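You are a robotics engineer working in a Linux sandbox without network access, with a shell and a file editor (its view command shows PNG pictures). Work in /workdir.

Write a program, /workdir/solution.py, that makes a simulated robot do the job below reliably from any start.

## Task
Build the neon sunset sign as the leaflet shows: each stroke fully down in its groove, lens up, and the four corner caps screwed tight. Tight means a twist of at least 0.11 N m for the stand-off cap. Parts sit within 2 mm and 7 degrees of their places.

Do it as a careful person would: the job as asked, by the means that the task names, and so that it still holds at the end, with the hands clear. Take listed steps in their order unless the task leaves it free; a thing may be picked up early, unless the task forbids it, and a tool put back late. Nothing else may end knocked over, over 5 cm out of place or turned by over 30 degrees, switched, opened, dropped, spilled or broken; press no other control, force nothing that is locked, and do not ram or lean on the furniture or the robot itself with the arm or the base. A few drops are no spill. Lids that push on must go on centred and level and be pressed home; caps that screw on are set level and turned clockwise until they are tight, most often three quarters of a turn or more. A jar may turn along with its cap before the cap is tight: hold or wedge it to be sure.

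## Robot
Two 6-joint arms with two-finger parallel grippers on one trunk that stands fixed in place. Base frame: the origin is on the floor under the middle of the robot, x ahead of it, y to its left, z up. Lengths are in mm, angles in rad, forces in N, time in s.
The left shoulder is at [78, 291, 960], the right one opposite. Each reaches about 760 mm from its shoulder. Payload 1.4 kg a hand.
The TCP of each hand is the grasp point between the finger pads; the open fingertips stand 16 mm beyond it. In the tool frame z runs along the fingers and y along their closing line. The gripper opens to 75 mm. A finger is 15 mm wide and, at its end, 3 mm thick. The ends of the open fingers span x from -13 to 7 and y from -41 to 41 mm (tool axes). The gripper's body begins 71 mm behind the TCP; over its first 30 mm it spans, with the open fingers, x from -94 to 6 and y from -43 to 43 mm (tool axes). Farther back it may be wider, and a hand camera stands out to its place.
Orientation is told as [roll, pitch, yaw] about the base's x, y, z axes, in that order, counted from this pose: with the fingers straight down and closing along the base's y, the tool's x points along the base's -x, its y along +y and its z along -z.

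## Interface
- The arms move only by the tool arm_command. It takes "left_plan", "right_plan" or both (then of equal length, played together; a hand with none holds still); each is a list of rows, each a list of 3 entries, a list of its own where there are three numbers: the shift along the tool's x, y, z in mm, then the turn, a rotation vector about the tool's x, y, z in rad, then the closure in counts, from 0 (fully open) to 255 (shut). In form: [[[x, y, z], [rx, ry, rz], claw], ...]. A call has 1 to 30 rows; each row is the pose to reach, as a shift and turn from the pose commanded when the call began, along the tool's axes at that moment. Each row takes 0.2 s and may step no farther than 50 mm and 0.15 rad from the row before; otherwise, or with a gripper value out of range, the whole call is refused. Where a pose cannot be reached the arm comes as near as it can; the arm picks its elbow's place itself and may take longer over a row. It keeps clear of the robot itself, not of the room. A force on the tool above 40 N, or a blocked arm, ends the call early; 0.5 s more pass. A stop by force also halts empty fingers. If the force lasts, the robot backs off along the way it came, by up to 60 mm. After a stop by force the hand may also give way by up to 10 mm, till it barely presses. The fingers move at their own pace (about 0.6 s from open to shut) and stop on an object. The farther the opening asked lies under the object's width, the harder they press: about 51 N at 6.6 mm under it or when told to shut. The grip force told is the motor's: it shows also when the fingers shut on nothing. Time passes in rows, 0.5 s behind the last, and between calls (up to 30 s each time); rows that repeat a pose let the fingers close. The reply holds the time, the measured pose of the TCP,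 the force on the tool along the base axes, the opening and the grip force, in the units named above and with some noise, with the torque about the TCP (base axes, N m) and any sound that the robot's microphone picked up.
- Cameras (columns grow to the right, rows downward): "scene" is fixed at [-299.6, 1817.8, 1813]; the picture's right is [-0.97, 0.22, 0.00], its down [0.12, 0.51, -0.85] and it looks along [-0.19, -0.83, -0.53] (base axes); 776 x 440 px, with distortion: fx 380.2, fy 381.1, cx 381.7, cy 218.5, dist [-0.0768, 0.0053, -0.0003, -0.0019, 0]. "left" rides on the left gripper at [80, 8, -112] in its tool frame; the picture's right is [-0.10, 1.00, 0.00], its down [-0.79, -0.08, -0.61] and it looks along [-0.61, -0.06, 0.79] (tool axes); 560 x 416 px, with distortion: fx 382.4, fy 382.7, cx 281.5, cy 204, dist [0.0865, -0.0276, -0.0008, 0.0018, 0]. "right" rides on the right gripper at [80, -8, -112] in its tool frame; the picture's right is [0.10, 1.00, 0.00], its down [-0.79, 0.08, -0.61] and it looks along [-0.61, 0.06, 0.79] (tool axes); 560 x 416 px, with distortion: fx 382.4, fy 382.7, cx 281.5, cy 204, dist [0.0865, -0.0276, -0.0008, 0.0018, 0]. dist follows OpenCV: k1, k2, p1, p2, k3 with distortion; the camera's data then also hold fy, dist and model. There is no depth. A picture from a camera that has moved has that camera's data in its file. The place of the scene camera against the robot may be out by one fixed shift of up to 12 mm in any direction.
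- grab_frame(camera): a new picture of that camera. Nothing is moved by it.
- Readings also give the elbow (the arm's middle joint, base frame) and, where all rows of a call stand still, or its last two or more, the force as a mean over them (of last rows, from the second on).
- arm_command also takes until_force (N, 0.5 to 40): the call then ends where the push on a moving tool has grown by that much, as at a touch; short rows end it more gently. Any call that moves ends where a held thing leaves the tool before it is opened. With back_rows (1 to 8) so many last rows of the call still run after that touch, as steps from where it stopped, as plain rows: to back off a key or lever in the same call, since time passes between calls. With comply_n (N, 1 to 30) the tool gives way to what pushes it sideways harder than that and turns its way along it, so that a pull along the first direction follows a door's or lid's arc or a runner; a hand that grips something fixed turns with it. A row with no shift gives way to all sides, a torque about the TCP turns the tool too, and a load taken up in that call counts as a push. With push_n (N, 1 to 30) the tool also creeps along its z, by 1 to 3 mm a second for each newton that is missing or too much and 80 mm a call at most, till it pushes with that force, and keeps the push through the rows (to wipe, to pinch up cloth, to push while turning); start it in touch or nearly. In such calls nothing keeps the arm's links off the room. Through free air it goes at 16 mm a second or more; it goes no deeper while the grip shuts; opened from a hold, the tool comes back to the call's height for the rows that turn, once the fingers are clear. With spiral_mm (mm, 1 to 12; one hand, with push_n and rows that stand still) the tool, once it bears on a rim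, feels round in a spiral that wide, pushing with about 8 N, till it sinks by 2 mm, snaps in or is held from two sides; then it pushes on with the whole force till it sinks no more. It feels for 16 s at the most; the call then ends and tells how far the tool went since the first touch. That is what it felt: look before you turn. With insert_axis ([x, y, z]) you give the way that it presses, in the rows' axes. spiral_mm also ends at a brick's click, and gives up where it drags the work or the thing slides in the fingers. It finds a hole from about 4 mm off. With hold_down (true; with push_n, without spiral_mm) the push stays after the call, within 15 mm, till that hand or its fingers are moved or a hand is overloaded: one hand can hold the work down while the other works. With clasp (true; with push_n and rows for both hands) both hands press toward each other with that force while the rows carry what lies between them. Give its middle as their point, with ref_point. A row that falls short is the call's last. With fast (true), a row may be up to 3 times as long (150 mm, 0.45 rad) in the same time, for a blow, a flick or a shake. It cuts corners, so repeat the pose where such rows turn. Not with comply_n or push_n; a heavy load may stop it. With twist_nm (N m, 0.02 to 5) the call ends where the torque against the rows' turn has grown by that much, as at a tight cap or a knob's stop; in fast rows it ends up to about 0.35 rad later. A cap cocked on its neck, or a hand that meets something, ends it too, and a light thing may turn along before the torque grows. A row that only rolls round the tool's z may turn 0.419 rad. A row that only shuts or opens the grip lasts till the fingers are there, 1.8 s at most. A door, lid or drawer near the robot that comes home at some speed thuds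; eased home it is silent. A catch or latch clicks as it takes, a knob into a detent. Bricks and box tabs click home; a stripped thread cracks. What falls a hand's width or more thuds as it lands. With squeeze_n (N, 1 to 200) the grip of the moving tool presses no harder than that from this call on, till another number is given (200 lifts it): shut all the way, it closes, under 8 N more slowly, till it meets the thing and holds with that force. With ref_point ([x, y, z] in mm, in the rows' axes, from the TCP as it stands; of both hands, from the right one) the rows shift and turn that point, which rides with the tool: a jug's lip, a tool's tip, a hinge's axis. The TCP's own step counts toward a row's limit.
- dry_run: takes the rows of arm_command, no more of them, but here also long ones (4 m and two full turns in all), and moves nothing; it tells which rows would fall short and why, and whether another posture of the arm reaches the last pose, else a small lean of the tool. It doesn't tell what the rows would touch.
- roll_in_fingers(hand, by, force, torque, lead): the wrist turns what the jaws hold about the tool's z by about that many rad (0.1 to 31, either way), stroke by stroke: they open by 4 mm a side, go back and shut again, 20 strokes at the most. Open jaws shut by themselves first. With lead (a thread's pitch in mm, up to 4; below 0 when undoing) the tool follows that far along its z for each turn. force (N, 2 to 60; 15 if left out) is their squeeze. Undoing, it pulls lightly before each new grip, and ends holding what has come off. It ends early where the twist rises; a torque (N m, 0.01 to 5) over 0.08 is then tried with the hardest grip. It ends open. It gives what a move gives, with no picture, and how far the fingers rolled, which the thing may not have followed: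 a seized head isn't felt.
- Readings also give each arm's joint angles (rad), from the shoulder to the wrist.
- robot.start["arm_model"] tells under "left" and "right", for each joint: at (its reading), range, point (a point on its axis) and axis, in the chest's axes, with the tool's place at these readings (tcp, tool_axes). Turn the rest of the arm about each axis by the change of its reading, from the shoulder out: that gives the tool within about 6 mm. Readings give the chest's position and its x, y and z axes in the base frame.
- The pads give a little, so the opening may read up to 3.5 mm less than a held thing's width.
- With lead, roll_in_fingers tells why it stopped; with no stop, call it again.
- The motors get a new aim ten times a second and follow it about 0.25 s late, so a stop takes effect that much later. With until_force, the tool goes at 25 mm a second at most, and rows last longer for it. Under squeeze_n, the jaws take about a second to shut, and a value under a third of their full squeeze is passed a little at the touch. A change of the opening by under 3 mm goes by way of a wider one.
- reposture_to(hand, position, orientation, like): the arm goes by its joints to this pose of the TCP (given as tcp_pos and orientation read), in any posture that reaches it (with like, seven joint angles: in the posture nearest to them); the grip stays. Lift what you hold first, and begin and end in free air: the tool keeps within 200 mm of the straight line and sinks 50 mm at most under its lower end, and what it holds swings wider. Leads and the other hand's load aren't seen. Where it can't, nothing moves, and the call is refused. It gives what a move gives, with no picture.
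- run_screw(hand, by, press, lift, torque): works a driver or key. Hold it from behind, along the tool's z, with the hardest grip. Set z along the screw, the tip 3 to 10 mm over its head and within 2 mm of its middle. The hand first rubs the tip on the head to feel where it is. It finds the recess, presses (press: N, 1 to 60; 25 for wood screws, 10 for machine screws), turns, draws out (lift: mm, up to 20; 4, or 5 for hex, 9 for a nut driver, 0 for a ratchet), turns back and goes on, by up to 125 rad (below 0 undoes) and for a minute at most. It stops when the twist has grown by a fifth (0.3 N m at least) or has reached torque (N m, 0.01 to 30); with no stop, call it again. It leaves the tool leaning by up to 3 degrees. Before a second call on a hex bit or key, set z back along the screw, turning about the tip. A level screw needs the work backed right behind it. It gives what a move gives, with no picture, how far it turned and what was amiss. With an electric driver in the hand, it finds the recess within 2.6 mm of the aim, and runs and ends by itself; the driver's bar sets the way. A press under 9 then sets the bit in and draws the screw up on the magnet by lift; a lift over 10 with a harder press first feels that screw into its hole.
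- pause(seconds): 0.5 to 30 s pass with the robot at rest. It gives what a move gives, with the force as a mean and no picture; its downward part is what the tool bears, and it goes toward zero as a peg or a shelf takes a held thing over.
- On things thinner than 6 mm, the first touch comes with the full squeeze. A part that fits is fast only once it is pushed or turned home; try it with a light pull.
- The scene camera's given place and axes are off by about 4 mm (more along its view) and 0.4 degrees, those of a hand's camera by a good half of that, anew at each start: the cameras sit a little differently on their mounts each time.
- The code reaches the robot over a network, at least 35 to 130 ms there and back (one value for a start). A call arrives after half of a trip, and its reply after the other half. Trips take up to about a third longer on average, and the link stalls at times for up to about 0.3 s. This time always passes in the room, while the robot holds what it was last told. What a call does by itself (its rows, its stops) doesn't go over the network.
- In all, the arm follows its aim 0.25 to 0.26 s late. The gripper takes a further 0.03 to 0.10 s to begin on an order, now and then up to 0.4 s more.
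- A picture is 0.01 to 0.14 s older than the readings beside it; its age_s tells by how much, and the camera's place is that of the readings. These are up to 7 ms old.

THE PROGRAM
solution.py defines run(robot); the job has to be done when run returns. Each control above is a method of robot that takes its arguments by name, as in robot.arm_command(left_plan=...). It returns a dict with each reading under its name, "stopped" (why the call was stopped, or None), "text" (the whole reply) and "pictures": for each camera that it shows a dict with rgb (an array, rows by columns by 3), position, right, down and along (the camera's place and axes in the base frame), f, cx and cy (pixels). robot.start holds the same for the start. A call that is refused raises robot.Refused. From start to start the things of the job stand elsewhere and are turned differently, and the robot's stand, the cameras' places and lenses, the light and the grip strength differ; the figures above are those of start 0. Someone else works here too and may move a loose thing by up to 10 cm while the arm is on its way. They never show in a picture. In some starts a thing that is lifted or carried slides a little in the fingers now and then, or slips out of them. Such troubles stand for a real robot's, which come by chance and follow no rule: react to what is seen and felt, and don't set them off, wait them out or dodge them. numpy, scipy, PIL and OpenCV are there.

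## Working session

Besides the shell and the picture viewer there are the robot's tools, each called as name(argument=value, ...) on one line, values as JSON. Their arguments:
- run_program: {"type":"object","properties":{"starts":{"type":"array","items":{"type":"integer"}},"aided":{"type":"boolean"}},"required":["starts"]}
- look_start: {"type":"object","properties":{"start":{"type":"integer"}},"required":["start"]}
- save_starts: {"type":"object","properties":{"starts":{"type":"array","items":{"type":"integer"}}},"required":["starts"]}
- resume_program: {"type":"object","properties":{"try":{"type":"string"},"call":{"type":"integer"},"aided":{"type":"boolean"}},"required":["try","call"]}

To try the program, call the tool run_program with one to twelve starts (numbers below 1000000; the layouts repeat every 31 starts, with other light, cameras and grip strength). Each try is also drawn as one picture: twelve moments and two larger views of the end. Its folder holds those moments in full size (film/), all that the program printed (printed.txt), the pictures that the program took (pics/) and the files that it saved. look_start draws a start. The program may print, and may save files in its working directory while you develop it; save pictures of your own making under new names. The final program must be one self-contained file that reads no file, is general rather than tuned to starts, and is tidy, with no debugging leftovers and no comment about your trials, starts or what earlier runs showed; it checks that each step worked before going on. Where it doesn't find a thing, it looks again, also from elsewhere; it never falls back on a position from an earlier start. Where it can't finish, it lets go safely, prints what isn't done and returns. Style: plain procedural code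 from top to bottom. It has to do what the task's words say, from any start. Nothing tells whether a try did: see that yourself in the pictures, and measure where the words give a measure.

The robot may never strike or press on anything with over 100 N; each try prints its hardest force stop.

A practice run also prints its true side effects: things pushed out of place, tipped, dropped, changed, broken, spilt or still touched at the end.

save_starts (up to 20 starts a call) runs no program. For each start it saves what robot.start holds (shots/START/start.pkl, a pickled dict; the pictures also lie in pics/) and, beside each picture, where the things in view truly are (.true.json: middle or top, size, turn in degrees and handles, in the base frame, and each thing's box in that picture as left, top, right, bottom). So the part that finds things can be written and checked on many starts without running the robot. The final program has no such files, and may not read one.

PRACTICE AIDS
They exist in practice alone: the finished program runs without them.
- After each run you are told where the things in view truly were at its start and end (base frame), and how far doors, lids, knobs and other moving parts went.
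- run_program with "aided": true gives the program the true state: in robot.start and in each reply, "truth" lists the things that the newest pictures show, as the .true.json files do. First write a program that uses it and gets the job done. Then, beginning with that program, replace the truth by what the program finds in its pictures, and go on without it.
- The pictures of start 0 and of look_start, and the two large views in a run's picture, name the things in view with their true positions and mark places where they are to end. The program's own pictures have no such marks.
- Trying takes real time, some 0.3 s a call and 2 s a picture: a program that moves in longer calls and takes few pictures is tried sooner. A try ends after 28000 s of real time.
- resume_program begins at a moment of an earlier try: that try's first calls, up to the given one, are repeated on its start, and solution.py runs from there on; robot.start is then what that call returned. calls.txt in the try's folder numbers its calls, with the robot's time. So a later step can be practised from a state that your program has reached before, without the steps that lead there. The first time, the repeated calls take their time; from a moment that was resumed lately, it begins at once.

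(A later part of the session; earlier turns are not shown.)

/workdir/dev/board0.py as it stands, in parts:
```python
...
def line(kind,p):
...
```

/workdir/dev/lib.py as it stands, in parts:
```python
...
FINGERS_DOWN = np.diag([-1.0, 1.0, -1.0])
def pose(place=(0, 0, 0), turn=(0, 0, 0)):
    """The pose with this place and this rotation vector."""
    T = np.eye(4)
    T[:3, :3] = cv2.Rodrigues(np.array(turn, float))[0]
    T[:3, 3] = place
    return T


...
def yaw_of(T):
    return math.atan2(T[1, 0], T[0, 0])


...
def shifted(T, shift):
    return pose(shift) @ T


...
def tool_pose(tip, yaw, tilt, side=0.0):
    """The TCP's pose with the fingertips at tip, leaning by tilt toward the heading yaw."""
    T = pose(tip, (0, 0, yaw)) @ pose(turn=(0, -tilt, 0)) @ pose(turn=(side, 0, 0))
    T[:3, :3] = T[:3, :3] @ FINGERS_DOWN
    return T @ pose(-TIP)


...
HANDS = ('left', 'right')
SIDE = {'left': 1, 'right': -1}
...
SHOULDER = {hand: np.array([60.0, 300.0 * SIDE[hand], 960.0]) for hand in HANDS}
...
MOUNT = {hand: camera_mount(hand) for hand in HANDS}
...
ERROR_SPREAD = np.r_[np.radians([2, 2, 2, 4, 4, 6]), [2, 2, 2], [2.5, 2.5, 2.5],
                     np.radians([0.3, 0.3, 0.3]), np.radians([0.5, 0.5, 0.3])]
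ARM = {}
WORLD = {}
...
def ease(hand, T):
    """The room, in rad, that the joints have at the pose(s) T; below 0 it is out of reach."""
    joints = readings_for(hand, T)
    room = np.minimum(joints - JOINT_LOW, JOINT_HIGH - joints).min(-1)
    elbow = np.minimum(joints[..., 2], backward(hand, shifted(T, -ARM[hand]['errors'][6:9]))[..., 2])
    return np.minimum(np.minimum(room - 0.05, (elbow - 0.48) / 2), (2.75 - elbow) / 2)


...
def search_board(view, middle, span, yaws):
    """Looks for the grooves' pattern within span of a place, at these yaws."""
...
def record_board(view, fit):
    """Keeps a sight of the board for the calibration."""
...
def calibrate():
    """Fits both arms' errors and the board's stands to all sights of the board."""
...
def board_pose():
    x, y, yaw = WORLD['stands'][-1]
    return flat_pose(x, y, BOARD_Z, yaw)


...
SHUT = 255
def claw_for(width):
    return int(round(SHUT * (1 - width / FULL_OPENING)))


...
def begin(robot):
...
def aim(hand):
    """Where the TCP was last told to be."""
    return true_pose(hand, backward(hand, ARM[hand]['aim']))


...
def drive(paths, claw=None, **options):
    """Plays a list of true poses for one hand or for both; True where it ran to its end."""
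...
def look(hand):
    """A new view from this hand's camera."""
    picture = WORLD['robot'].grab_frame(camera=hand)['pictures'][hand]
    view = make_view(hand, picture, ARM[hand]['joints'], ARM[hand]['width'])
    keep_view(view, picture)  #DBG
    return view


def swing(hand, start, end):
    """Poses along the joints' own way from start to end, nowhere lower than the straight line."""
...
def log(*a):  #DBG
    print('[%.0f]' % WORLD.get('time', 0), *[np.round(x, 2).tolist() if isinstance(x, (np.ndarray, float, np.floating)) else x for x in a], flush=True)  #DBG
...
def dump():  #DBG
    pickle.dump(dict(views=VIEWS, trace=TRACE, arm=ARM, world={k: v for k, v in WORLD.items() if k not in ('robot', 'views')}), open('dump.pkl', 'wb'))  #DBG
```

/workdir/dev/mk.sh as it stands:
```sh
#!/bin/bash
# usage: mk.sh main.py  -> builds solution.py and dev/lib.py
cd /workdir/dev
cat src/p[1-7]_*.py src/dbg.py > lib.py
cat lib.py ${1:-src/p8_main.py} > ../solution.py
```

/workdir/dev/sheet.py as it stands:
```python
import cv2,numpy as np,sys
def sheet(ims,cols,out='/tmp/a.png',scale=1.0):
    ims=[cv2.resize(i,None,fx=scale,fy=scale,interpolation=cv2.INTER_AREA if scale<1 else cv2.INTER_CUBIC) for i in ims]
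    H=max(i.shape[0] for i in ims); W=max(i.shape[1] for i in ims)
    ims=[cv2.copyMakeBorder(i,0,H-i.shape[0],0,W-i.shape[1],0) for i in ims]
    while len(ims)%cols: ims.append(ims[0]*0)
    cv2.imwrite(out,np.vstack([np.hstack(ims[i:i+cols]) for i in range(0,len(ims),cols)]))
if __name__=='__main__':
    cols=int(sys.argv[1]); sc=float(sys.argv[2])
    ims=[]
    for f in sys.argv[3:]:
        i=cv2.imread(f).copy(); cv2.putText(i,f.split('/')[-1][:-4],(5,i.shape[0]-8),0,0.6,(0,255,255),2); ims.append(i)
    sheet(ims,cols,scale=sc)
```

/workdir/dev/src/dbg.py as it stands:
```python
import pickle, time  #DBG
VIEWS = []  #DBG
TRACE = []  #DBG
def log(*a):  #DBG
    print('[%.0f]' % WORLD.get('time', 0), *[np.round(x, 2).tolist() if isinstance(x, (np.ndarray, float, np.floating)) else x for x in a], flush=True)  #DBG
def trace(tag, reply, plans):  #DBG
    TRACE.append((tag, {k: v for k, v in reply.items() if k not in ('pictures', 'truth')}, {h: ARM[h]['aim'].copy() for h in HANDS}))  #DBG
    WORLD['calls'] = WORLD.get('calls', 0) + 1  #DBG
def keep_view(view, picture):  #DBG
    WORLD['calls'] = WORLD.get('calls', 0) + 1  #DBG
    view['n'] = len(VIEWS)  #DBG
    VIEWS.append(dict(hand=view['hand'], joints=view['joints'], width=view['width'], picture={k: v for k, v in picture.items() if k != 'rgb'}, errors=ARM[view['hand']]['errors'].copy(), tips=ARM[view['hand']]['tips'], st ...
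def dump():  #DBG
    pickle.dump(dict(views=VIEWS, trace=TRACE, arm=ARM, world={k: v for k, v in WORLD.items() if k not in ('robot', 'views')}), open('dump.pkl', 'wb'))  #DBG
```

View /tmp/a.png

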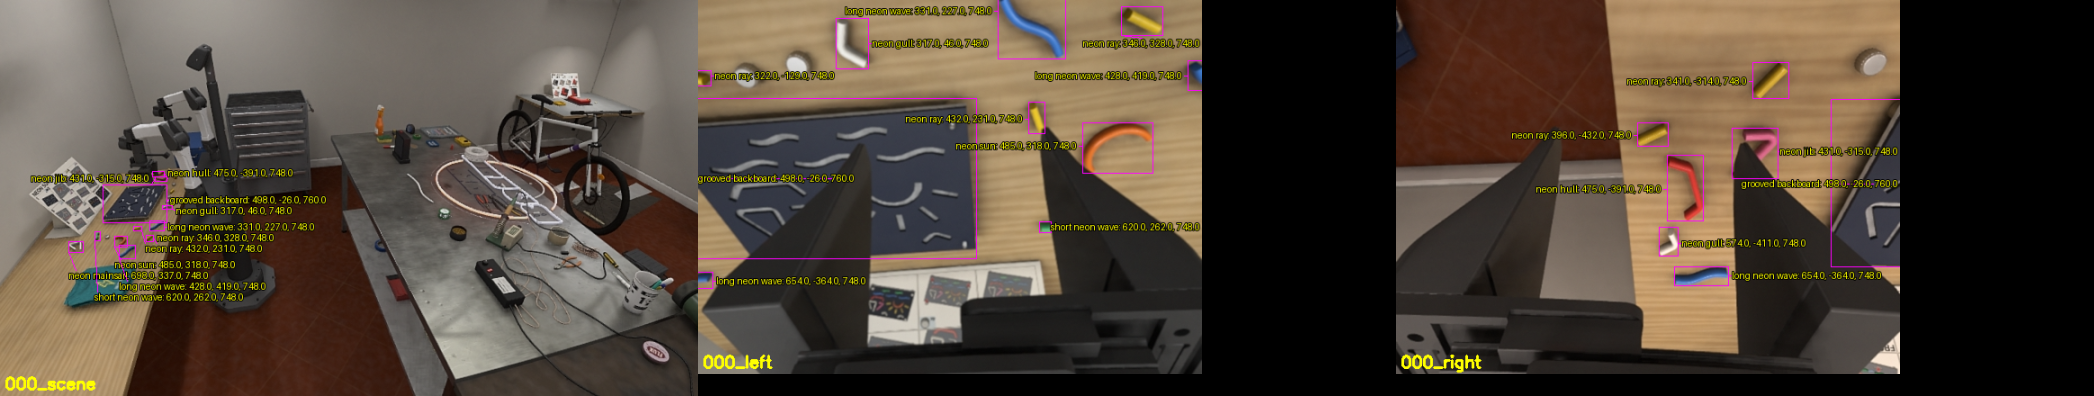

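```bash
cd /workdir/dev; cat > t1.py <<'EOF'
from lib import *
for h in HANDS: ARM[h]={'errors':np.zeros(18),'tips':None}
print('max radius (TCP) reachable for tilt / TCP z')
for z in [750,790,850,900,950,1000,1050,1100,1150]:
    row=[]
    for tilt in [-30,-15,0,10,20,30,45,60]:
        ok=[r for r in range(60,800,10) if ease('left',tool_pose((60+r,300,z-16),0,math.radians(tilt)))>0]
        row.append('%3d-%3d'%(min(ok),max(ok)) if ok else '   -   ')
    print(z,*row)
EOF
python t1.py
```

```text
max radius (TCP) reachable for tilt / TCP z
750  60-340  80-420 140-480 180-530 230-570 270-620 340-680 370-720
790  60-330  70-410 130-480 170-520 220-570 260-610 330-680 380-730
850  60-290  60-380  80-470 110-510 170-560 220-600 310-670 380-730
900  60-240  60-340  60-440  60-490  60-540  60-590 260-660 360-720
950    -     60-270  60-400  60-470  60-520  60-570 100-640 300-710
1000    -       -    120-330 100-420  80-490  70-540 100-620 150-690
1050    -       -       -    190-330 130-440 100-510 100-590 140-670
1100    -       -       -       -    240-340 150-460 100-550 140-640
1150    -       -       -       -       -    260-350 130-500 140-600
```

```bash
cd /workdir/dev; cat > x_survey.py <<'EOF'
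def view_pose(hand, point, distance, roll, tilt, side=0.0):
    heading = math.atan2(point[1] - SHOULDER[hand][1], point[0] - SHOULDER[hand][0])
    T = pose(turn=(0, 0, heading)) @ pose(turn=(0, -math.radians(tilt), 0)) @ pose(turn=(math.radians(side), 0, 0)) @ pose(turn=(0, 0, math.radians(roll)))
    T[:3, :3] = T[:3, :3] @ FINGERS_DOWN
    sight = T[:3, :3] @ [-math.sin(0.5), 0, math.cos(0.5)]
    return shifted(T, np.array(point) - sight * distance - T[:3, :3] @ MOUNT[hand][:3, 3])
def polar(hand, heading, radius, z, tilt):
    a = math.radians(heading) * SIDE[hand]
    return tool_pose((SHOULDER[hand][0] + radius * math.cos(a), SHOULDER[hand][1] + radius * math.sin(a), z), a, math.radians(tilt))
def goto(hand, T, claw=None):
    if ease(hand, T) < 0 or T[0,3]>600: log('unreachable', T[:3,3]); return False
    p = swing(hand, aim(hand), T)
    return drive({hand: p + p[-1:] * 2}, claw)
def park(hand):
    goto(hand, tool_pose((230, 430 * SIDE[hand], 950), 0.6 * SIDE[hand], 0))
def see_board(view):
    if WORLD['stands']:
        x, y, yaw = WORLD['stands'][-1]
        fit = search_board(view, (x, y), 60, yaw + np.radians(np.arange(-15, 16, 3)))
    else:
        fit = search_board(view, (480, -20), 240, np.radians(np.arange(0, 360, 4)))
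        if fit:
            T = view['camera'] @ fit['relative']
            WORLD['stands'].append(np.array([T[0, 3], T[1, 3], yaw_of(T)]))
    if fit:
        record_board(view, fit); calibrate()
        log('board', view['hand'], fit['hits'], fit['share'], WORLD['stands'][-1] * [1, 1, 57.3])
    else: log('no board')
SURV=[(-58,170,935,0),(-15,130,935,0),(35,150,935,0),(22,370,945,3),(-5,380,945,3),(-25,400,950,8)]
def run(robot):
    t0=time.time()
    begin(robot)
    for hand in HANDS: park(hand)
    for hand in HANDS:
        s = SIDE[hand]
        goto(hand, polar(hand,-35,310,950,0), SHUT); see_board(look(hand))
        B = board_pose()[:3, 3]
        for d, roll, tilt, side, dx,dy in [(280,-90,25,0,0,40),(200,-45,15,-15,-40,60),(200,0,35,0,30,-60),(220,20,-5,0,-60,80),(280,45,25,15,0,0),(220,95,25,0,0,60),(190,-20,10,0,-50,100)]:
            for extra in (0,10,20):
                T=view_pose(hand, B + [dx, dy * s, 0], d, roll*s, tilt+extra, side*s)
                if ease(hand,T)>0.02: break
            if goto(hand, T): see_board(look(hand))
        for p in SURV:
            if goto(hand, polar(hand,*p)): look(hand)
        for x,y in [(350,200),(450,330)]:
            goto(hand, view_pose(hand, (x, y * s, 740), 230, 0, 0), 0); look(hand)
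        drive({hand:[aim(hand)]*3},claw_for(20)); look(hand)
        park(hand)
        log(hand, ARM[hand]['errors'] / ERROR_SPREAD)
    log('real',time.time()-t0, t0)
    dump()
EOF
./mk.sh x_survey.py; cat > t1.py <<'EOF'
from lib import *
exec(open('x_survey.py').read())
for h in HANDS: ARM[h]={'errors':np.zeros(18),'tips':None}
for h in HANDS:
    s=SIDE[h]
    print([round(float(ease(h,polar(h,*p))),2) for p in SURV+[(-35,310,950,0)]])
    for B in [np.array([400,90,770.]),np.array([600,-100,770.]),np.array([500,0,770.])]:
        print([[round(float(ease(h,view_pose(h, B + [dx, dy * s, 0], d, roll*s, tilt+e, side*s))),2) for e in (0,20)] for d, roll, tilt, side, dx,dy in [(280,-90,25,0,0,40),(200,-45,15,-15,-40,60),(200,0,35,0,30,-60),(220,20,-5,0,-60,80),(280,45,25,15,0,0),(220,95,25,0,0,60),(190,-20,10,0,-50,100)]])
EOF
python t1.py
```

```text
[0.26, 0.21, 0.24, 0.16, 0.13, 0.2, 0.17]
[[0.17, -0.09], [0.25, 0.02], [0.29, 0.09], [0.46, 0.21], [0.26, 0.01], [0.18, -0.05], [0.27, 0.05]]
[[0.22, 0.42], [-0.12, 0.47], [-0.12, 0.26], [-0.14, 0.05], [-0.12, 0.53], [0.14, 0.38], [-0.12, 0.43]]
[[0.41, 0.15], [0.57, 0.29], [0.48, 0.4], [0.16, 0.5], [0.56, 0.26], [0.39, 0.22], [0.54, 0.32]]
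[0.26, 0.21, 0.24, 0.16, 0.13, 0.2, 0.17]
[[0.39, 0.1], [0.51, 0.25], [0.51, 0.38], [0.25, 0.45], [0.52, 0.23], [0.4, 0.16], [0.52, 0.25]]
[[0.42, 0.26], [0.39, 0.42], [0.35, 0.49], [-0.17, 0.47], [0.44, 0.35], [0.39, 0.35], [0.31, 0.47]]
[[0.41, 0.15], [0.57, 0.29], [0.48, 0.4], [0.16, 0.5], [0.56, 0.26], [0.39, 0.22], [0.54, 0.32]]
```

run_program(starts=[1,11,12,17,19,24])

```text
start 1: the program ran to its end; ended at 102 s after 75 calls; force stops 0; side effects: none; picture: runs/010_start1/film.png
truly, at the start (base frame, mm): grooved backboard middle [481.0, 70.0, 760.0], turned -90.0 degrees; neon sun middle [645.0, 194.0, 748.0], turned 91.0 degrees; neon ray middle [603.0, 408.0, 748.0], turned 77.0 degrees; neon ray middle [517.0, 304.0, 748.0], turned 47.0 degrees; neon ray middle [562.0, -309.0, 748.0], turned 49.0 degrees; neon ray middle [604.0, -334.0, 748.0], turned -75.0 degrees; neon hull middle [603.0, -185.0, 748.0], turned 86.0 degrees; neon mainsail middle [746.0, 395.0, 748.0], turned -76.0 degrees; neon jib middle [433.0, -254.0, 748.0], turned 80.0 degrees; long neon wave middle [340.0, 332.0, 748.0], turned -147.0 degrees; long neon wave middle [304.0, -406.0, 748.0], turned -173.0 degrees; long neon wave middle [376.0, 500.0, 748.0], turned 168.0 degrees; short neon wave middle [283.0, -164.0, 748.0], turned -78.0 degrees; short neon wave middle [315.0, 224.0, 748.0], turned 43.0 degrees; neon gull middle [530.0, -144.0, 748.0], turned 174.0 degrees; neon gull middle [499.0, 469.0, 748.0], turned 170.0 degrees
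truly, at the end (base frame, mm): grooved backboard middle [481.0, 70.0, 760.0], turned -90.0 degrees; neon sun middle [645.0, 194.0, 748.0], turned 91.0 degrees; neon ray middle [603.0, 408.0, 748.0], turned 77.0 degrees; neon ray middle [517.0, 304.0, 748.0], turned 47.0 degrees; neon ray middle [562.0, -309.0, 748.0], turned 49.0 degrees; neon ray middle [604.0, -334.0, 748.0], turned -75.0 degrees; neon hull middle [603.0, -185.0, 748.0], turned 86.0 degrees; neon mainsail middle [746.0, 395.0, 748.0], turned -76.0 degrees; neon jib middle [433.0, -254.0, 748.0], turned 80.0 degrees; long neon wave middle [340.0, 332.0, 748.0], turned -147.0 degrees; long neon wave middle [304.0, -406.0, 748.0], turned -173.0 degrees; long neon wave middle [376.0, 500.0, 748.0], turned 168.0 degrees; short neon wave middle [315.0, 224.0, 748.0], turned 43.0 degrees; neon gull middle [499.0, 469.0, 748.0], turned 170.0 degrees; folded teal t-shirt middle [472.0, 697.0, 771.0], turned -89.0 degrees; folded teal t-shirt middle [464.0, 689.0, 750.0], turned -91.0 degrees
[7] board left 500 0.95 [488.92, 75.33, -87.91]
[11] board left 540 0.94 [489.91, 70.32, -90.21]
[14] board left 394 0.85 [490.29, 70.96, -89.9]
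[17] board left 261 0.78 [488.01, 70.03, -90.56]
[19] board left 491 0.97 [487.57, 70.75, -90.51]
[22] board left 615 0.89 [487.51, 70.81, -90.45]
[25] board left 338 0.95 [487.38, 70.69, -90.43]
[30] board left 367 0.9 [487.46, 70.46, -90.47]
[52] left [-0.0, -0.1, 0.24, -0.53, -0.14, -0.44, 0.0, -0.0, 0.17, -0.01, 0.74, 0.01, 0.58, 0.31, 0.03, 0.38, 0.01, 1.56]
[56] board right 189 0.97 [478.88, 55.57, -92.48]
[60] board right 615 0.92 [480.58, 58.54, -92.05]
[63] board right 410 0.85 [478.0, 54.08, -92.63]
[66] board right 200 0.81 [478.76, 54.08, -92.46]
[69] board right 530 0.96 [479.71, 56.38, -92.24]
[71] board right 589 0.9 [479.33, 55.14, -92.34]
[74] board right 370 0.96 [479.08, 55.2, -92.39]
[80] board right 455 0.93 [479.0, 55.03, -92.41]
[102] right [-1.09, 0.15, 0.4, 0.93, 0.32, 0.21, 0.2, 0.46, -0.0, -0.86, 0.37, 1.09, -0.33, 0.12, 0.01, 0.79, 0.06, 2.64]
[102] real 153.1 1797919717.31

start 11: the program ran to its end; ended at 99 s after 75 calls; force stops 0; side effects: none; picture: runs/010_start11/film.png
truly, at the start (base frame, mm): grooved backboard middle [601.0, 8.0, 760.0], turned 87.0 degrees; neon sun middle [524.0, 511.0, 748.0], turned -170.0 degrees; neon ray middle [359.0, 365.0, 748.0], turned 146.0 degrees; neon ray middle [413.0, 164.0, 748.0], turned -174.0 degrees; neon ray middle [693.0, -331.0, 748.0], turned -29.0 degrees; neon ray middle [367.0, -38.0, 748.0], turned -49.0 degrees; neon ray middle [375.0, -281.0, 748.0], turned 12.0 degrees; neon hull middle [521.0, -291.0, 748.0], turned -24.0 degrees; neon mainsail middle [625.0, 364.0, 748.0], turned -177.0 degrees; neon jib middle [377.0, -208.0, 748.0], turned 8.0 degrees; long neon wave middle [357.0, 519.0, 748.0], turned 161.0 degrees; long neon wave middle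 [628.0, -230.0, 748.0], turned 86.0 degrees; long neon wave middle [432.0, 421.0, 748.0], turned 163.0 degrees; short neon wave middle [472.0, -211.0, 748.0], turned 2.0 degrees; short neon wave middle [567.0, 416.0, 748.0], turned 95.0 degrees; neon gull middle [371.0, -133.0, 748.0], turned 168.0 degrees
truly, at the end (base frame, mm): grooved backboard middle [601.0, 8.0, 760.0], turned 87.0 degrees; neon sun middle [524.0, 511.0, 748.0], turned -170.0 degrees; neon ray middle [693.0, -331.0, 748.0], turned -29.0 degrees; neon ray middle [375.0, -281.0, 748.0], turned 12.0 degrees; neon hull middle [521.0, -291.0, 748.0], turned -24.0 degrees; neon mainsail middle [625.0, 364.0, 748.0], turned -177.0 degrees; neon jib middle [377.0, -208.0, 748.0], turned 8.0 degrees; long neon wave middle [357.0, 519.0, 748.0], turned 161.0 degrees; long neon wave middle [628.0, -230.0, 748.0], turned 86.0 degrees; long neon wave middle [432.0, 421.0, 748.0], turned 163.0 degrees; short neon wave middle [472.0, -211.0, 748.0], turned 2.0 degrees; short neon wave middle [567.0, 416.0, 748.0], turned 95.0 degrees; neon gull middle [426.0, 252.0, 748.0], turned -57.0 degrees; stand-off cap middle [492.0, 358.0, 747.0], turned 139.0 degrees; folded teal t-shirt middle [522.0, 697.0, 771.0], turned -89.0 degrees; folded teal t-shirt middle [514.0, 689.0, 750.0], turned -91.0 degrees
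[7] board left 349 0.97 [589.65, 6.68, 86.78]
[11] board left 622 0.95 [590.86, 9.22, 86.93]
[14] board left 471 0.92 [589.9, 9.3, 86.78]
[16] board left 158 0.76 [590.24, 6.91, 86.43]
[18] board left 459 0.94 [591.1, 7.37, 86.4]
[21] board left 408 0.85 [591.45, 6.59, 86.43]
[24] board left 405 0.97 [591.42, 6.58, 86.45]
[29] board left 388 0.9 [591.37, 6.49, 86.44]
[51] left [-0.0, 0.22, -0.08, 0.65, -0.05, -0.08, 0.0, 0.0, -0.36, -0.82, 0.74, 1.3, -0.5, -0.13, -0.35, 0.47, -0.04, 1.18]
[54] board right 208 0.95 [592.82, 9.18, 86.72]
[58] board right 621 0.95 [590.77, 6.16, 86.32]
[61] board right 439 0.86 [592.55, 8.13, 86.66]
[64] board right 192 0.82 [593.58, 9.95, 86.86]
[66] board right 420 0.91 [593.21, 9.07, 86.79]
[68] board right 440 0.85 [593.38, 9.76, 86.82]
[71] board right 396 0.95 [593.07, 9.13, 86.76]
[76] board right 259 0.88 [593.21, 9.27, 86.79]
[99] right [0.07, 0.15, -0.13, 0.59, 0.13, 0.1, -0.02, 0.18, -0.5, 0.18, -1.66, 0.37, -0.09, -0.75, -0.03, 0.71, 0.14, 0.8]
[99] real 143.56 1797919717.39

start 12: the program crashed; ended at 8 s after 4 calls; force stops 0; side effects: none; picture: runs/010_start12/film.png
truly, at the start (base frame, mm): grooved backboard middle [590.0, -66.0, 760.0], turned -92.0 degrees; neon sun middle [471.0, 408.0, 748.0], turned -9.0 degrees; neon ray middle [395.0, 261.0, 748.0], turned 15.0 degrees; neon ray middle [485.0, -440.0, 748.0], turned 142.0 degrees; neon ray middle [616.0, -278.0, 748.0], turned -83.0 degrees; neon ray middle [758.0, -145.0, 748.0], turned -156.0 degrees; neon hull middle [545.0, -308.0, 748.0], turned 126.0 degrees; neon mainsail middle [773.0, 195.0, 748.0], turned 35.0 degrees; neon jib middle [419.0, -289.0, 748.0], turned 81.0 degrees; long neon wave middle [392.0, 130.0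, 748.0], turned 111.0 degrees; long neon wave middle [514.0, -396.0, 748.0], turned 0.0 degrees; long neon wave middle [486.0, 271.0, 748.0], turned -6.0 degrees; short neon wave middle [416.0, -473.0, 748.0], turned -177.0 degrees; short neon wave middle [661.0, 337.0, 748.0], turned 144.0 degrees; neon gull middle [443.0, -377.0, 748.0], turned -100.0 degrees; neon gull middle [486.0, 196.0, 748.0], turned 41.0 degrees
truly, at the end (base frame, mm): grooved backboard middle [590.0, -66.0, 760.0], turned -92.0 degrees; neon sun middle [471.0, 408.0, 748.0], turned -9.0 degrees; neon ray middle [395.0, 261.0, 748.0], turned 15.0 degrees; neon ray middle [668.0, 140.0, 748.0], turned -65.0 degrees; neon ray middle [485.0, -440.0, 748.0], turned 142.0 degrees; neon ray middle [616.0, -278.0, 748.0], turned -83.0 degrees; neon hull middle [545.0, -308.0, 748.0], turned 126.0 degrees; neon mainsail middle [773.0, 195.0, 748.0], turned 35.0 degrees; neon jib middle [419.0, -289.0, 748.0], turned 81.0 degrees; long neon wave middle [392.0, 130.0, 748.0], turned 111.0 degrees; long neon wave middle [514.0, -396.0, 748.0], turned 0.0 degrees; long neon wave middle [486.0, 271.0, 748.0], turned -6.0 degrees; short neon wave middle [416.0, -473.0, 748.0], turned -177.0 degrees; neon gull middle [443.0, -377.0, 748.0], turned -100.0 degrees; neon gull middle [486.0, 196.0, 748.0], turned 41.0 degrees; stand-off cap middle [426.0, -114.0, 747.0], turned 49.0 degrees
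[8] no board
Traceback (most recent call last):
  File "solution.py", line 712, in run
    B = board_pose()[:3, 3]
        ~~~~~~~~~~^^
  File "solution.py", line 566, in board_pose
    x, y, yaw = WORLD['stands'][-1]
                ~~~~~~~~~~~~~~~^^^^
IndexError: list index out of range

start 17: the program ran to its end; ended at 100 s after 75 calls; force stops 0; side effects: none; picture: runs/010_start17/film.png
truly, at the start (base frame, mm): grooved backboard middle [524.0, -52.0, 760.0], turned 94.0 degrees; neon sun middle [755.0, 267.0, 748.0], turned 8.0 degrees; neon ray middle [401.0, 346.0, 748.0], turned -23.0 degrees; neon ray middle [302.0, 166.0, 748.0], turned 0.0 degrees; neon ray middle [427.0, -449.0, 748.0], turned -32.0 degrees; neon ray middle [277.0, -266.0, 748.0], turned 2.0 degrees; neon ray middle [767.0, -402.0, 748.0], turned 107.0 degrees; neon hull middle [691.0, -410.0, 748.0], turned -148.0 degrees; neon mainsail middle [511.0, 214.0, 748.0], turned 100.0 degrees; neon jib middle [540.0, -333.0, 748.0], turned -161.0 degrees; long neon wave middle [303.0, 296.0, 748.0], turned 100.0 degrees; long neon wave middle [393.0, -314.0, 748.0], turned 46.0 degrees; long neon wave middle [483.0, 345.0, 748.0], turned 178.0 degrees; short neon wave middle [339.0, -232.0, 748.0], turned -60.0 degrees; short neon wave middle [752.0, 180.0, 748.0], turned -146.0 degrees; neon gull middle [317.0, -423.0, 748.0], turned 31.0 degrees
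truly, at the end (base frame, mm): grooved backboard middle [524.0, -52.0, 760.0], turned 94.0 degrees; neon ray middle [401.0, 346.0, 748.0], turned -23.0 degrees; neon ray middle [427.0, -449.0, 748.0], turned -32.0 degrees; neon ray middle [277.0, -266.0, 748.0], turned 2.0 degrees; neon ray middle [767.0, -402.0, 748.0], turned 107.0 degrees; neon hull middle [691.0, -410.0, 748.0], turned -148.0 degrees; neon mainsail middle [511.0, 214.0, 748.0], turned 100.0 degrees; neon jib middle [540.0, -333.0, 748.0], turned -161.0 degrees; long neon wave middle [393.0, -314.0, 748.0], turned 46.0 degrees; long neon wave middle [483.0, 345.0, 748.0], turned 178.0 degrees; short neon wave middle [339.0, -232.0, 748.0], turned -60.0 degrees; short neon wave middle [752.0, 180.0, 748.0], turned -146.0 degrees; neon gull middle [317.0, -423.0, 748.0], turned 31.0 degrees; neon gull middle [398.0, 222.0, 748.0], turned -163.0 degrees; folded teal t-shirt middle [472.0, 597.0, 771.0], turned -89.0 degrees; folded teal t-shirt middle [464.0, 589.0, 750.0], turned -91.0 degrees
[8] board left 245 0.87 [524.79, -56.5, 92.52]
[13] board left 646 0.93 [527.39, -55.66, 93.36]
[16] board left 469 0.91 [525.54, -54.37, 93.39]
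[18] board left 160 0.72 [523.9, -55.42, 93.02]
[20] board left 493 0.94 [523.05, -53.91, 93.05]
[23] board left 455 0.89 [523.12, -54.54, 93.05]
[26] board left 413 0.97 [523.78, -55.59, 93.1]
[31] board left 384 0.93 [523.72, -55.71, 93.08]
[52] left [-0.0, -0.18, 0.5, -0.31, -0.2, 0.08, 0.0, 0.0, -0.18, -0.84, -0.59, -0.07, -0.65, -0.07, 0.12, 1.04, 0.57, 1.59]
[56] board right 496 0.95 [529.92, -47.87, 94.05]
[59] board right 562 0.96 [532.1, -45.97, 94.4]
[62] board right 339 0.83 [533.43, -43.94, 94.61]
[64] board right 187 0.68 [533.94, -42.98, 94.7]
[67] board right 443 0.97 [531.51, -47.47, 94.3]
[70] board right 446 0.86 [531.35, -48.33, 94.27]
[72] board right 389 0.96 [531.01, -49.17, 94.21]
[78] board right 276 0.88 [531.1, -48.97, 94.23]
[100] right [0.24, -0.08, 0.12, -0.56, 0.09, -0.49, -0.08, 0.98, 0.2, 1.4, -0.6, -0.81, 0.29, 0.37, 0.42, 0.24, 0.2, 1.87]
[100] real 147.7 1797919717.32

start 19: the program ran to its end; ended at 101 s after 75 calls; force stops 0; side effects: none; picture: runs/010_start19/film.png
truly, at the start (base frame, mm): grooved backboard middle [535.0, -59.0, 760.0], turned -179.0 degrees; neon sun middle [610.0, 417.0, 748.0], turned -34.0 degrees; neon ray middle [432.0, 369.0, 748.0], turned -3.0 degrees; neon ray middle [339.0, 464.0, 748.0], turned 57.0 degrees; neon ray middle [328.0, -416.0, 748.0], turned -131.0 degrees; neon ray middle [414.0, -415.0, 748.0], turned -1.0 degrees; neon hull middle [669.0, -386.0, 748.0], turned -98.0 degrees; neon mainsail middle [632.0, 125.0, 748.0], turned 8.0 degrees; neon jib middle [567.0, -355.0, 748.0], turned 115.0 degrees; long neon wave middle [520.0, 176.0, 748.0], turned -119.0 degrees; long neon wave middle [479.0, -375.0, 748.0], turned 90.0 degrees; long neon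 wave middle [399.0, 280.0, 748.0], turned 18.0 degrees; short neon wave middle [422.0, -246.0, 748.0], turned 75.0 degrees; short neon wave middle [568.0, 299.0, 748.0], turned -85.0 degrees; neon gull middle [363.0, -280.0, 748.0], turned 22.0 degrees; neon gull middle [378.0, 203.0, 748.0], turned -159.0 degrees
truly, at the end (base frame, mm): grooved backboard middle [535.0, -59.0, 760.0], turned -179.0 degrees; neon sun middle [610.0, 417.0, 748.0], turned -34.0 degrees; neon ray middle [432.0, 369.0, 748.0], turned -3.0 degrees; neon ray middle [339.0, 464.0, 748.0], turned 57.0 degrees; neon ray middle [328.0, -416.0, 748.0], turned -131.0 degrees; neon ray middle [414.0, -415.0, 748.0], turned -1.0 degrees; neon hull middle [669.0, -386.0, 748.0], turned -98.0 degrees; neon mainsail middle [632.0, 125.0, 748.0], turned 8.0 degrees; neon jib middle [567.0, -355.0, 748.0], turned 115.0 degrees; long neon wave middle [520.0, 176.0, 748.0], turned -119.0 degrees; long neon wave middle [479.0, -375.0, 748.0], turned 90.0 degrees; long neon wave middle [399.0, 280.0, 748.0], turned 18.0 degrees; short neon wave middle [422.0, -246.0, 748.0], turned 75.0 degrees; short neon wave middle [568.0, 299.0, 748.0], turned -85.0 degrees; neon gull middle [363.0, -280.0, 748.0], turned 22.0 degrees; neon gull middle [378.0, 203.0, 748.0], turned -159.0 degrees
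[7] board left 179 0.94 [547.18, -31.33, -173.5]
[12] board left 520 0.94 [536.12, -46.43, -177.89]
[15] board left 466 0.84 [534.57, -46.88, -178.27]
[18] board left 203 0.77 [534.51, -48.44, -178.58]
[20] board left 414 0.95 [532.6, -46.06, -178.6]
[23] board left 482 0.89 [532.39, -46.35, -178.62]
[25] board left 353 0.96 [532.99, -47.12, -178.57]
[31] board left 417 0.93 [532.86, -47.22, -178.59]
[53] left [0.0, -0.05, 0.37, 0.3, 0.7, -0.88, 0.0, -0.0, -0.2, -0.26, 0.34, -0.2, -0.99, 0.32, 0.19, 0.82, 0.33, 1.87]
[56] board right 417 0.95 [528.58, -53.47, -179.3]
[60] board right 556 0.95 [529.33, -52.83, -179.18]
[63] board right 314 0.8 [530.92, -51.07, -178.93]
[66] board right 265 0.82 [532.45, -50.89, -178.69]
[68] board right 465 0.96 [529.32, -56.97, -179.2]
[71] board right 524 0.89 [528.89, -57.62, -179.27]
[74] board right 407 0.91 [528.59, -57.83, -179.31]
[79] board right 392 0.92 [528.67, -57.72, -179.3]
[101] right [0.02, -0.05, 0.28, 0.39, 0.36, 0.45, 0.04, 1.73, -0.51, 0.54, -0.35, 0.31, -0.49, -0.11, 0.05, 0.31, -0.3, 1.74]
[101] real 139.25 1797919756.23

start 24: the program ran to its end; ended at 97 s after 75 calls; force stops 0; side effects: none; picture: runs/010_start24/film.png
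truly, at the start (base frame, mm): grooved backboard middle [480.0, -110.0, 760.0], turned -90.0 degrees; neon sun middle [622.0, 368.0, 748.0], turned 16.0 degrees; neon ray middle [436.0, 98.0, 748.0], turned 94.0 degrees; neon ray middle [389.0, 193.0, 748.0], turned -62.0 degrees; neon ray middle [420.0, -398.0, 748.0], turned -127.0 degrees; neon ray middle [678.0, -230.0, 748.0], turned -71.0 degrees; neon ray middle [520.0, -320.0, 748.0], turned 60.0 degrees; neon hull middle [734.0, -465.0, 748.0], turned 175.0 degrees; neon mainsail middle [628.0, 130.0, 748.0], turned 121.0 degrees; neon jib middle [422.0, -471.0, 748.0], turned -152.0 degrees; long neon wave middle [549.0, 254.0, 748.0], turned -85.0 degrees; long neon wave middle [668.0, -377.0, 748.0], turned -106.0 degrees; long neon wave middle [482.0, 169.0, 748.0], turned -20.0 degrees; short neon wave middle [324.0, -466.0, 748.0], turned 75.0 degrees; short neon wave middle [298.0, 219.0, 748.0], turned -118.0 degrees; neon gull middle [299.0, -69.0, 748.0], turned 41.0 degrees
truly, at the end (base frame, mm): grooved backboard middle [480.0, -110.0, 760.0], turned -90.0 degrees; neon sun middle [622.0, 368.0, 748.0], turned 16.0 degrees; neon ray middle [389.0, 193.0, 748.0], turned -62.0 degrees; neon ray middle [420.0, -398.0, 748.0], turned -127.0 degrees; neon ray middle [678.0, -230.0, 748.0], turned -71.0 degrees; neon ray middle [520.0, -320.0, 748.0], turned 60.0 degrees; neon hull middle [734.0, -465.0, 748.0], turned 175.0 degrees; neon mainsail middle [628.0, 130.0, 748.0], turned 121.0 degrees; neon jib middle [422.0, -471.0, 748.0], turned -152.0 degrees; long neon wave middle [549.0, 254.0, 748.0], turned -85.0 degrees; long neon wave middle [668.0, -377.0, 748.0], turned -106.0 degrees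; long neon wave middle [482.0, 169.0, 748.0], turned -20.0 degrees; short neon wave middle [324.0, -466.0, 748.0], turned 75.0 degrees; stand-off cap middle [434.0, -313.0, 747.0], turned 119.0 degrees; stand-off cap middle [300.0, -303.0, 747.0], turned 88.0 degrees; folded teal t-shirt middle [472.0, 547.0, 771.0], turned -89.0 degrees
[8] board left 282 0.94 [476.8, -121.11, -92.69]
[13] board left 644 0.96 [479.04, -115.63, -91.02]
[15] board left 380 0.88 [480.87, -114.19, -90.49]
[18] board left 296 0.83 [481.75, -115.15, -90.53]
[20] board left 546 0.94 [481.85, -114.25, -90.5]
[23] board left 580 0.89 [481.17, -112.89, -90.43]
[25] board left 356 0.94 [481.36, -113.25, -90.43]
[30] board left 354 0.9 [481.22, -113.14, -90.42]
[52] left [-0.0, -0.04, 0.46, -0.35, -0.03, 0.35, 0.0, -0.0, 0.25, 1.11, 0.2, -1.07, -0.57, -0.27, -0.27, 1.09, 0.08, 1.93]
[55] board right 631 0.98 [476.18, -117.95, -91.1]
[58] board right 609 0.94 [476.28, -117.36, -91.08]
[61] board right 498 0.88 [476.59, -117.05, -91.04]
[63] board right 193 0.75 [477.15, -117.54, -90.97]
[66] board right 525 0.96 [473.99, -122.46, -91.4]
[68] board right 603 0.89 [473.65, -123.09, -91.44]
[71] board right 388 0.95 [473.25, -123.35, -91.5]
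[76] board right 490 0.94 [473.41, -123.15, -91.47]
[97] right [-0.68, -0.22, 0.55, 0.45, 0.26, -0.35, 0.12, 0.94, -0.02, 1.59, -0.25, -1.74, -0.83, -0.35, -0.24, 0.16, -0.11, 2.1]
[97] real 143.68 1797919715.32
```

```bash
cd /workdir; for d in runs/010_*; do echo $d; tail -n 3 $d/printed.txt; done
```

```text
runs/010_start1
[80] board right 455 0.93 [479.0, 55.03, -92.41]
[102] right [-1.09, 0.15, 0.4, 0.93, 0.32, 0.21, 0.2, 0.46, -0.0, -0.86, 0.37, 1.09, -0.33, 0.12, 0.01, 0.79, 0.06, 2.64]
[102] real 153.1 1797919717.31
runs/010_start11
[76] board right 259 0.88 [593.21, 9.27, 86.79]
[99] right [0.07, 0.15, -0.13, 0.59, 0.13, 0.1, -0.02, 0.18, -0.5, 0.18, -1.66, 0.37, -0.09, -0.75, -0.03, 0.71, 0.14, 0.8]
[99] real 143.56 1797919717.39
runs/010_start12
    x, y, yaw = WORLD['stands'][-1]
                ~~~~~~~~~~~~~~~^^^^
IndexError: list index out of range
runs/010_start17
[78] board right 276 0.88 [531.1, -48.97, 94.23]
[100] right [0.24, -0.08, 0.12, -0.56, 0.09, -0.49, -0.08, 0.98, 0.2, 1.4, -0.6, -0.81, 0.29, 0.37, 0.42, 0.24, 0.2, 1.87]
[100] real 147.7 1797919717.32
runs/010_start19
[79] board right 392 0.92 [528.67, -57.72, -179.3]
[101] right [0.02, -0.05, 0.28, 0.39, 0.36, 0.45, 0.04, 1.73, -0.51, 0.54, -0.35, 0.31, -0.49, -0.11, 0.05, 0.31, -0.3, 1.74]
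[101] real 139.25 1797919756.23
runs/010_start24
[76] board right 490 0.94 [473.41, -123.15, -91.47]
[97] right [-0.68, -0.22, 0.55, 0.45, 0.26, -0.35, 0.12, 0.94, -0.02, 1.59, -0.25, -1.74, -0.83, -0.35, -0.24, 0.16, -0.11, 2.1]
[97] real 143.68 1797919715.32
```

```bash
cd /workdir/dev; ls ../runs/010_start12/pics ../runs/010_start24/pics | grep png | tr '\n' ' '; P=($(ls ../runs/010_start24/pics/*.png | grep -v 000_)); python sheet.py 4 0.85 ../runs/010_start12/pics/004_left.png ${P[@]:8:9} ${P[@]:25:6}
```

```text
000_left.png 000_right.png 000_scene.png 005_left.png 000_left.png 000_right.png 000_scene.png 005_left.png 008_left.png 011_left.png 013_left.png 015_left.png 018_left.png 021_left.png 025_left.png 027_left.png 030_left.png 032_left.png 034_left.png 037_left.png 039_left.png 041_left.png 044_left.png 046_left.png 050_right.png 052_right.png 055_right.png 057_right.png 060_right.png 062_right.png 065_right.png 068_right.png 071_right.png 073_right.png 076_right.png 078_right.png 081_right.png 083_right.png 085_right.png 088_right.png 090_right.png [ WARN:0@0.006] global loadsave.cpp:275 findDecoder imread_('../runs/010_start12/pics/004_left.png'): can't open/read file: check file path/integrity
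Traceback (most recent call last):
  File "/workdir/dev/sheet.py", line 12, in <module>
    i=cv2.imread(f).copy(); cv2.putText(i,f.split('/')[-1][:-4],(5,i.shape[0]-8),0,0.6,(0,255,255),2); ims.append(i)
      ^^^^^^^^^^^^^^^^^^
AttributeError: 'NoneType' object has no attribute 'copy'
```

View /tmp/a.png

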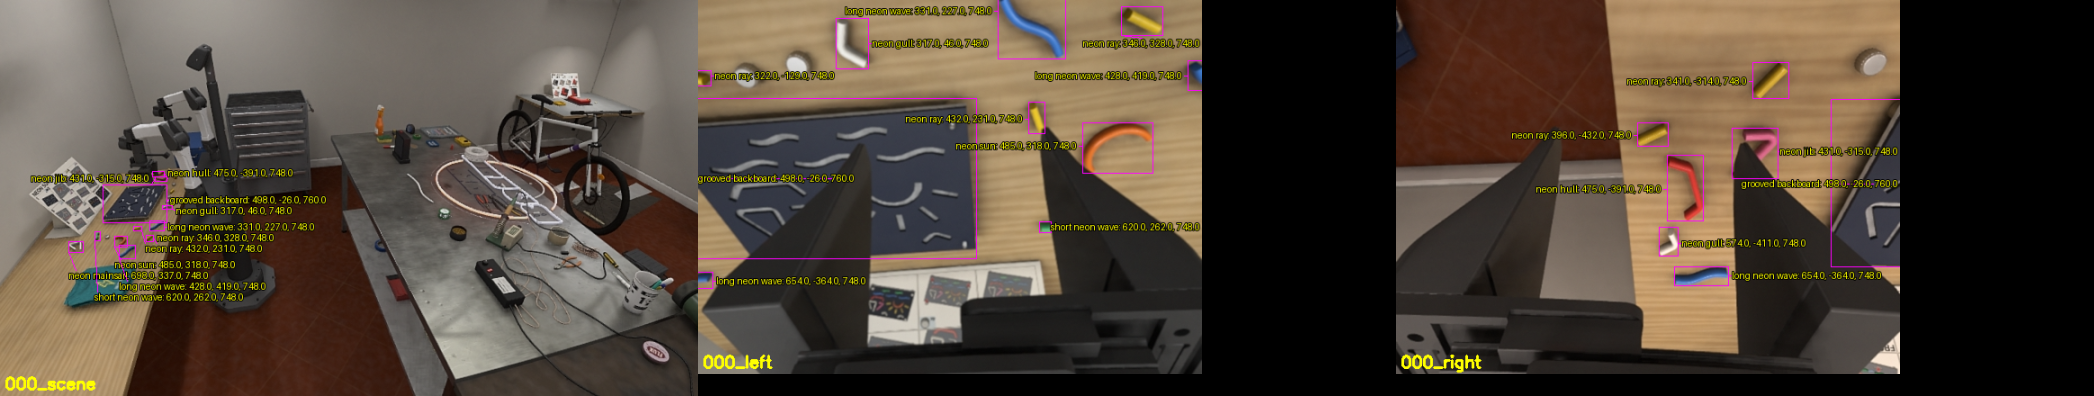

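```bash
cd /workdir/dev; P=($(ls ../runs/010_start24/pics/*.png | grep -v 000_)); python sheet.py 4 0.85 ../runs/010_start12/pics/005_left.png ${P[@]:8:9} ${P[@]:25:6}
```

```text
(no output)
```

View /tmp/a.png

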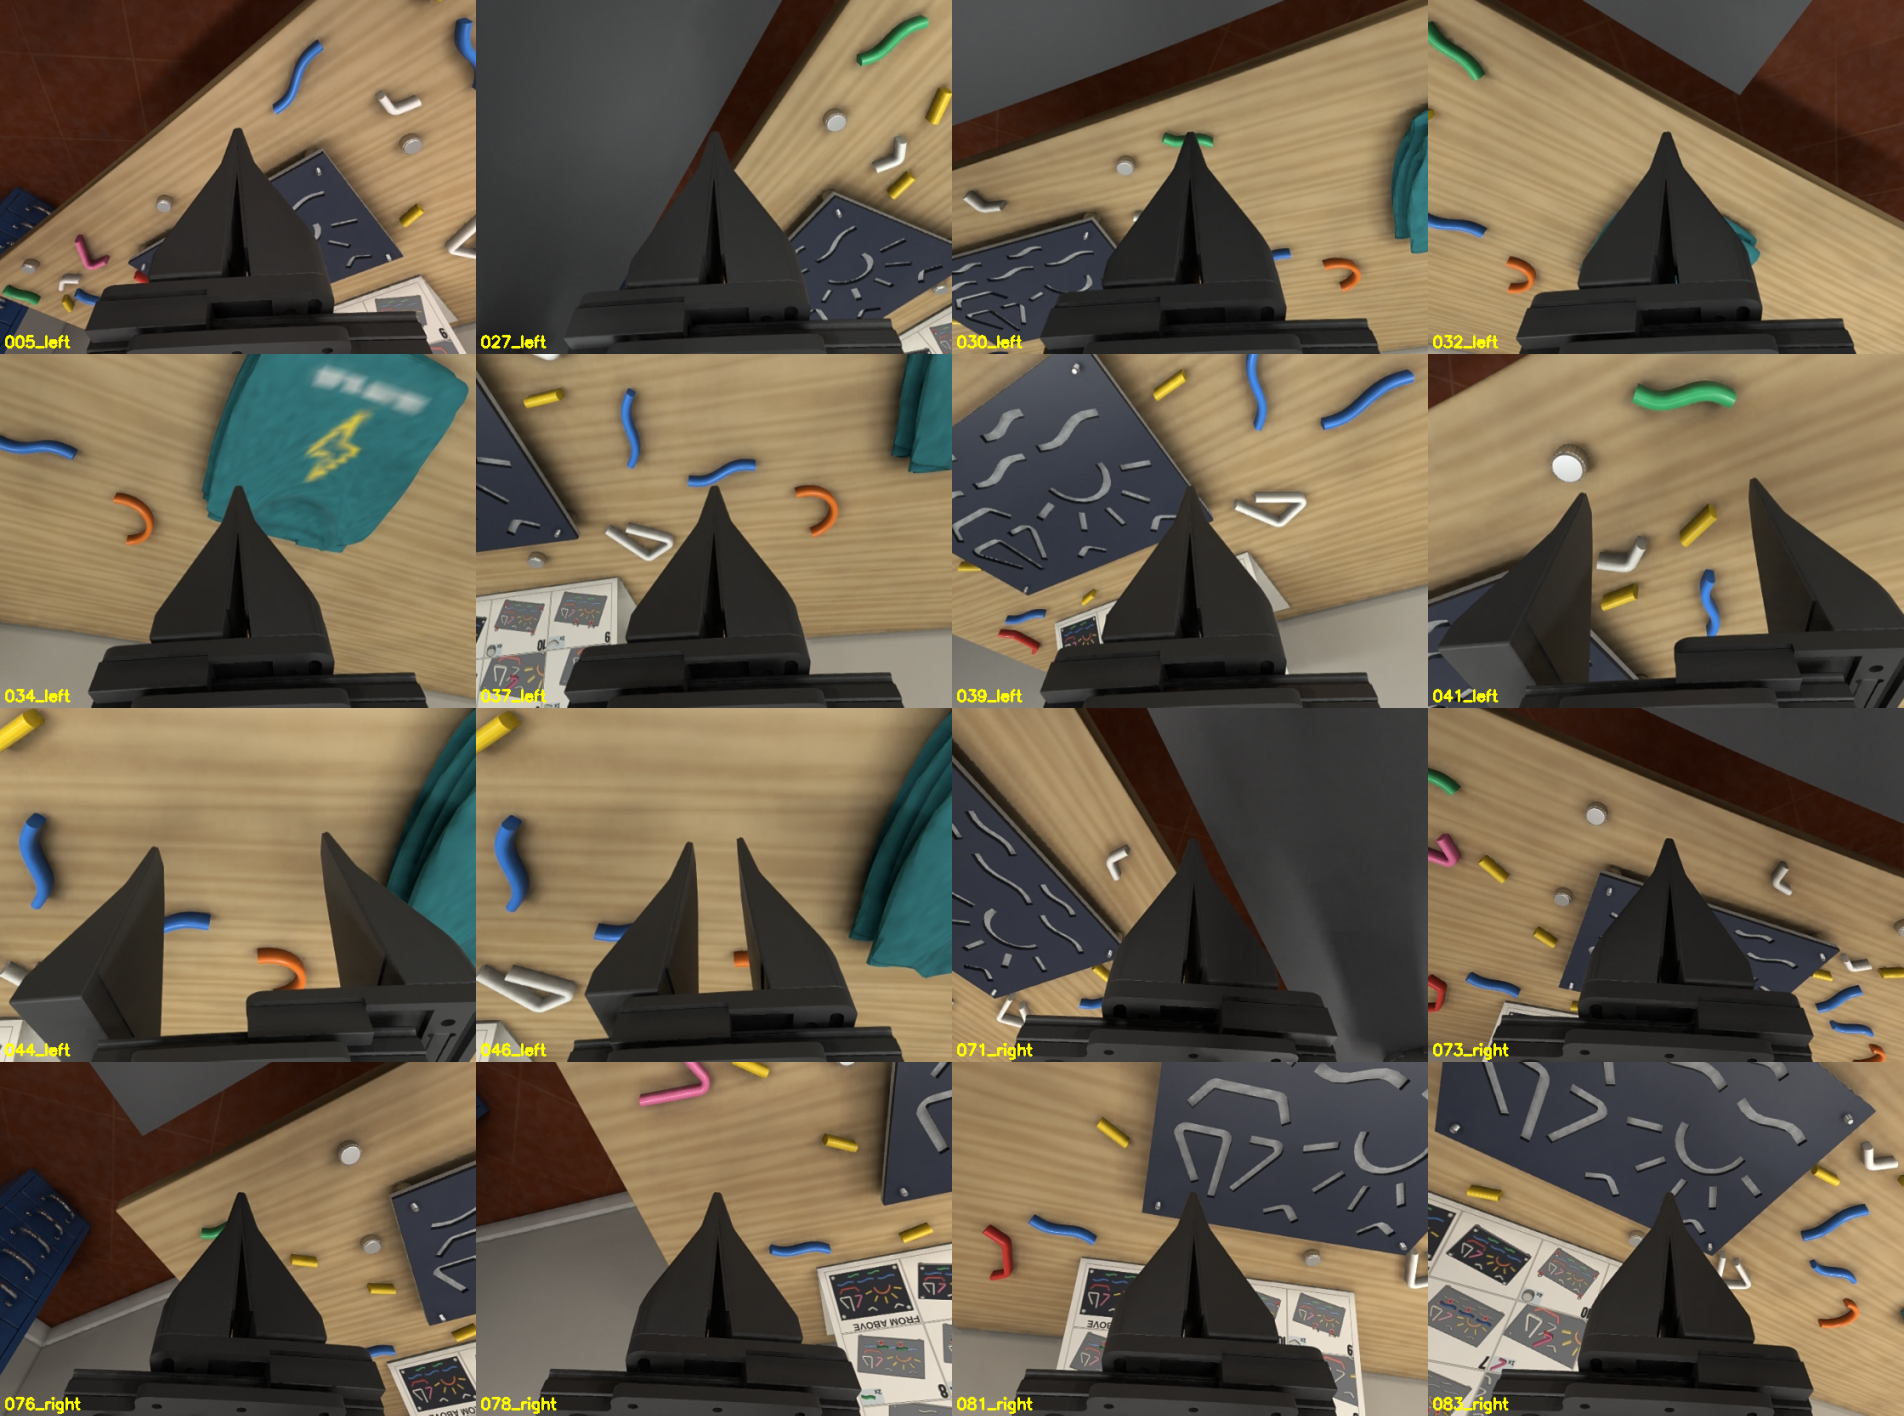

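```bash
cd /workdir/dev; cat > t2.py <<'EOF'
import cv2,numpy as np,json,glob
import matplotlib; matplotlib.use('Agg')
EOF
python t2.py 2>&1 | tail -1
cat > t2.py <<'EOF'
import cv2,numpy as np,json,glob
W=[]
canvas=np.full((900,1200,3),40,np.uint8)
for s in range(31):
  for c in ['left','right']:
    im=cv2.imread(f'../shots/{s}/pics/000_{c}.png')[...,::-1].astype(np.float32)+2
    im=cv2.GaussianBlur(im,(0,0),0.6)
    L=np.log(im); a=L[...,0]-L[...,1]; b=L[...,1]-L[...,2]
    m=(im[...,1]>90)&(a>0.05)&(a<0.35)&(b>0.2)&(b<0.65)
    w=np.median(im[m],0); W.append(np.r_[w,np.median(a[m]),np.median(b[m]),m.mean()])
    a=a-np.median(a[m]); b=b-np.median(b[m]); v=im.max(2)/w.max()
    th=json.load(open(f'../shots/{s}/pics/000_{c}.true.json'))['things']
    for t in th:
        if 'neon' in t['name'] or 'cap' in t['name']:
            x0,y0,x1,y1=[int(q) for q in t['box']]
            A,B,V,C=a[y0:y1,x0:x1].ravel(),b[y0:y1,x0:x1].ravel(),v[y0:y1,x0:x1].ravel(),im[y0:y1,x0:x1].reshape(-1,3)
            k=(V>0.3)&(np.random.rand(len(V))<0.3)
            X=np.clip(500+A[k]*300,0,1199).astype(int); Y=np.clip(550-B[k]*300,0,899).astype(int)
            canvas[Y,X]=np.clip(C[k]*1.2,0,255)
for g in np.arange(-1.5,2.1,.5):
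    cv2.line(canvas,(int(500+g*300),0),(int(500+g*300),899),(90,90,90)); cv2.line(canvas,(0,int(550-g*300)),(1199,int(550-g*300)),(90,90,90))
    cv2.putText(canvas,'%.1f'%g,(int(500+g*300),890),0,.5,(255,255,255)); cv2.putText(canvas,'%.1f'%g,(0,int(550-g*300)),0,.5,(255,255,255))
cv2.imwrite('/tmp/a.png',canvas[...,::-1])
W=np.array(W); print(np.round(np.percentile(W,[0,10,50,90,100],axis=0),2))
EOF
python t2.py
```

```text
ModuleNotFoundError: No module named 'matplotlib'Traceback (most recent call last):
  File "/workdir/dev/t2.py", line 15, in <module>
    x0,y0,x1,y1=[int(q) for q in t['box']]
                                 ~^^^^^^^
KeyError: 'box'
```

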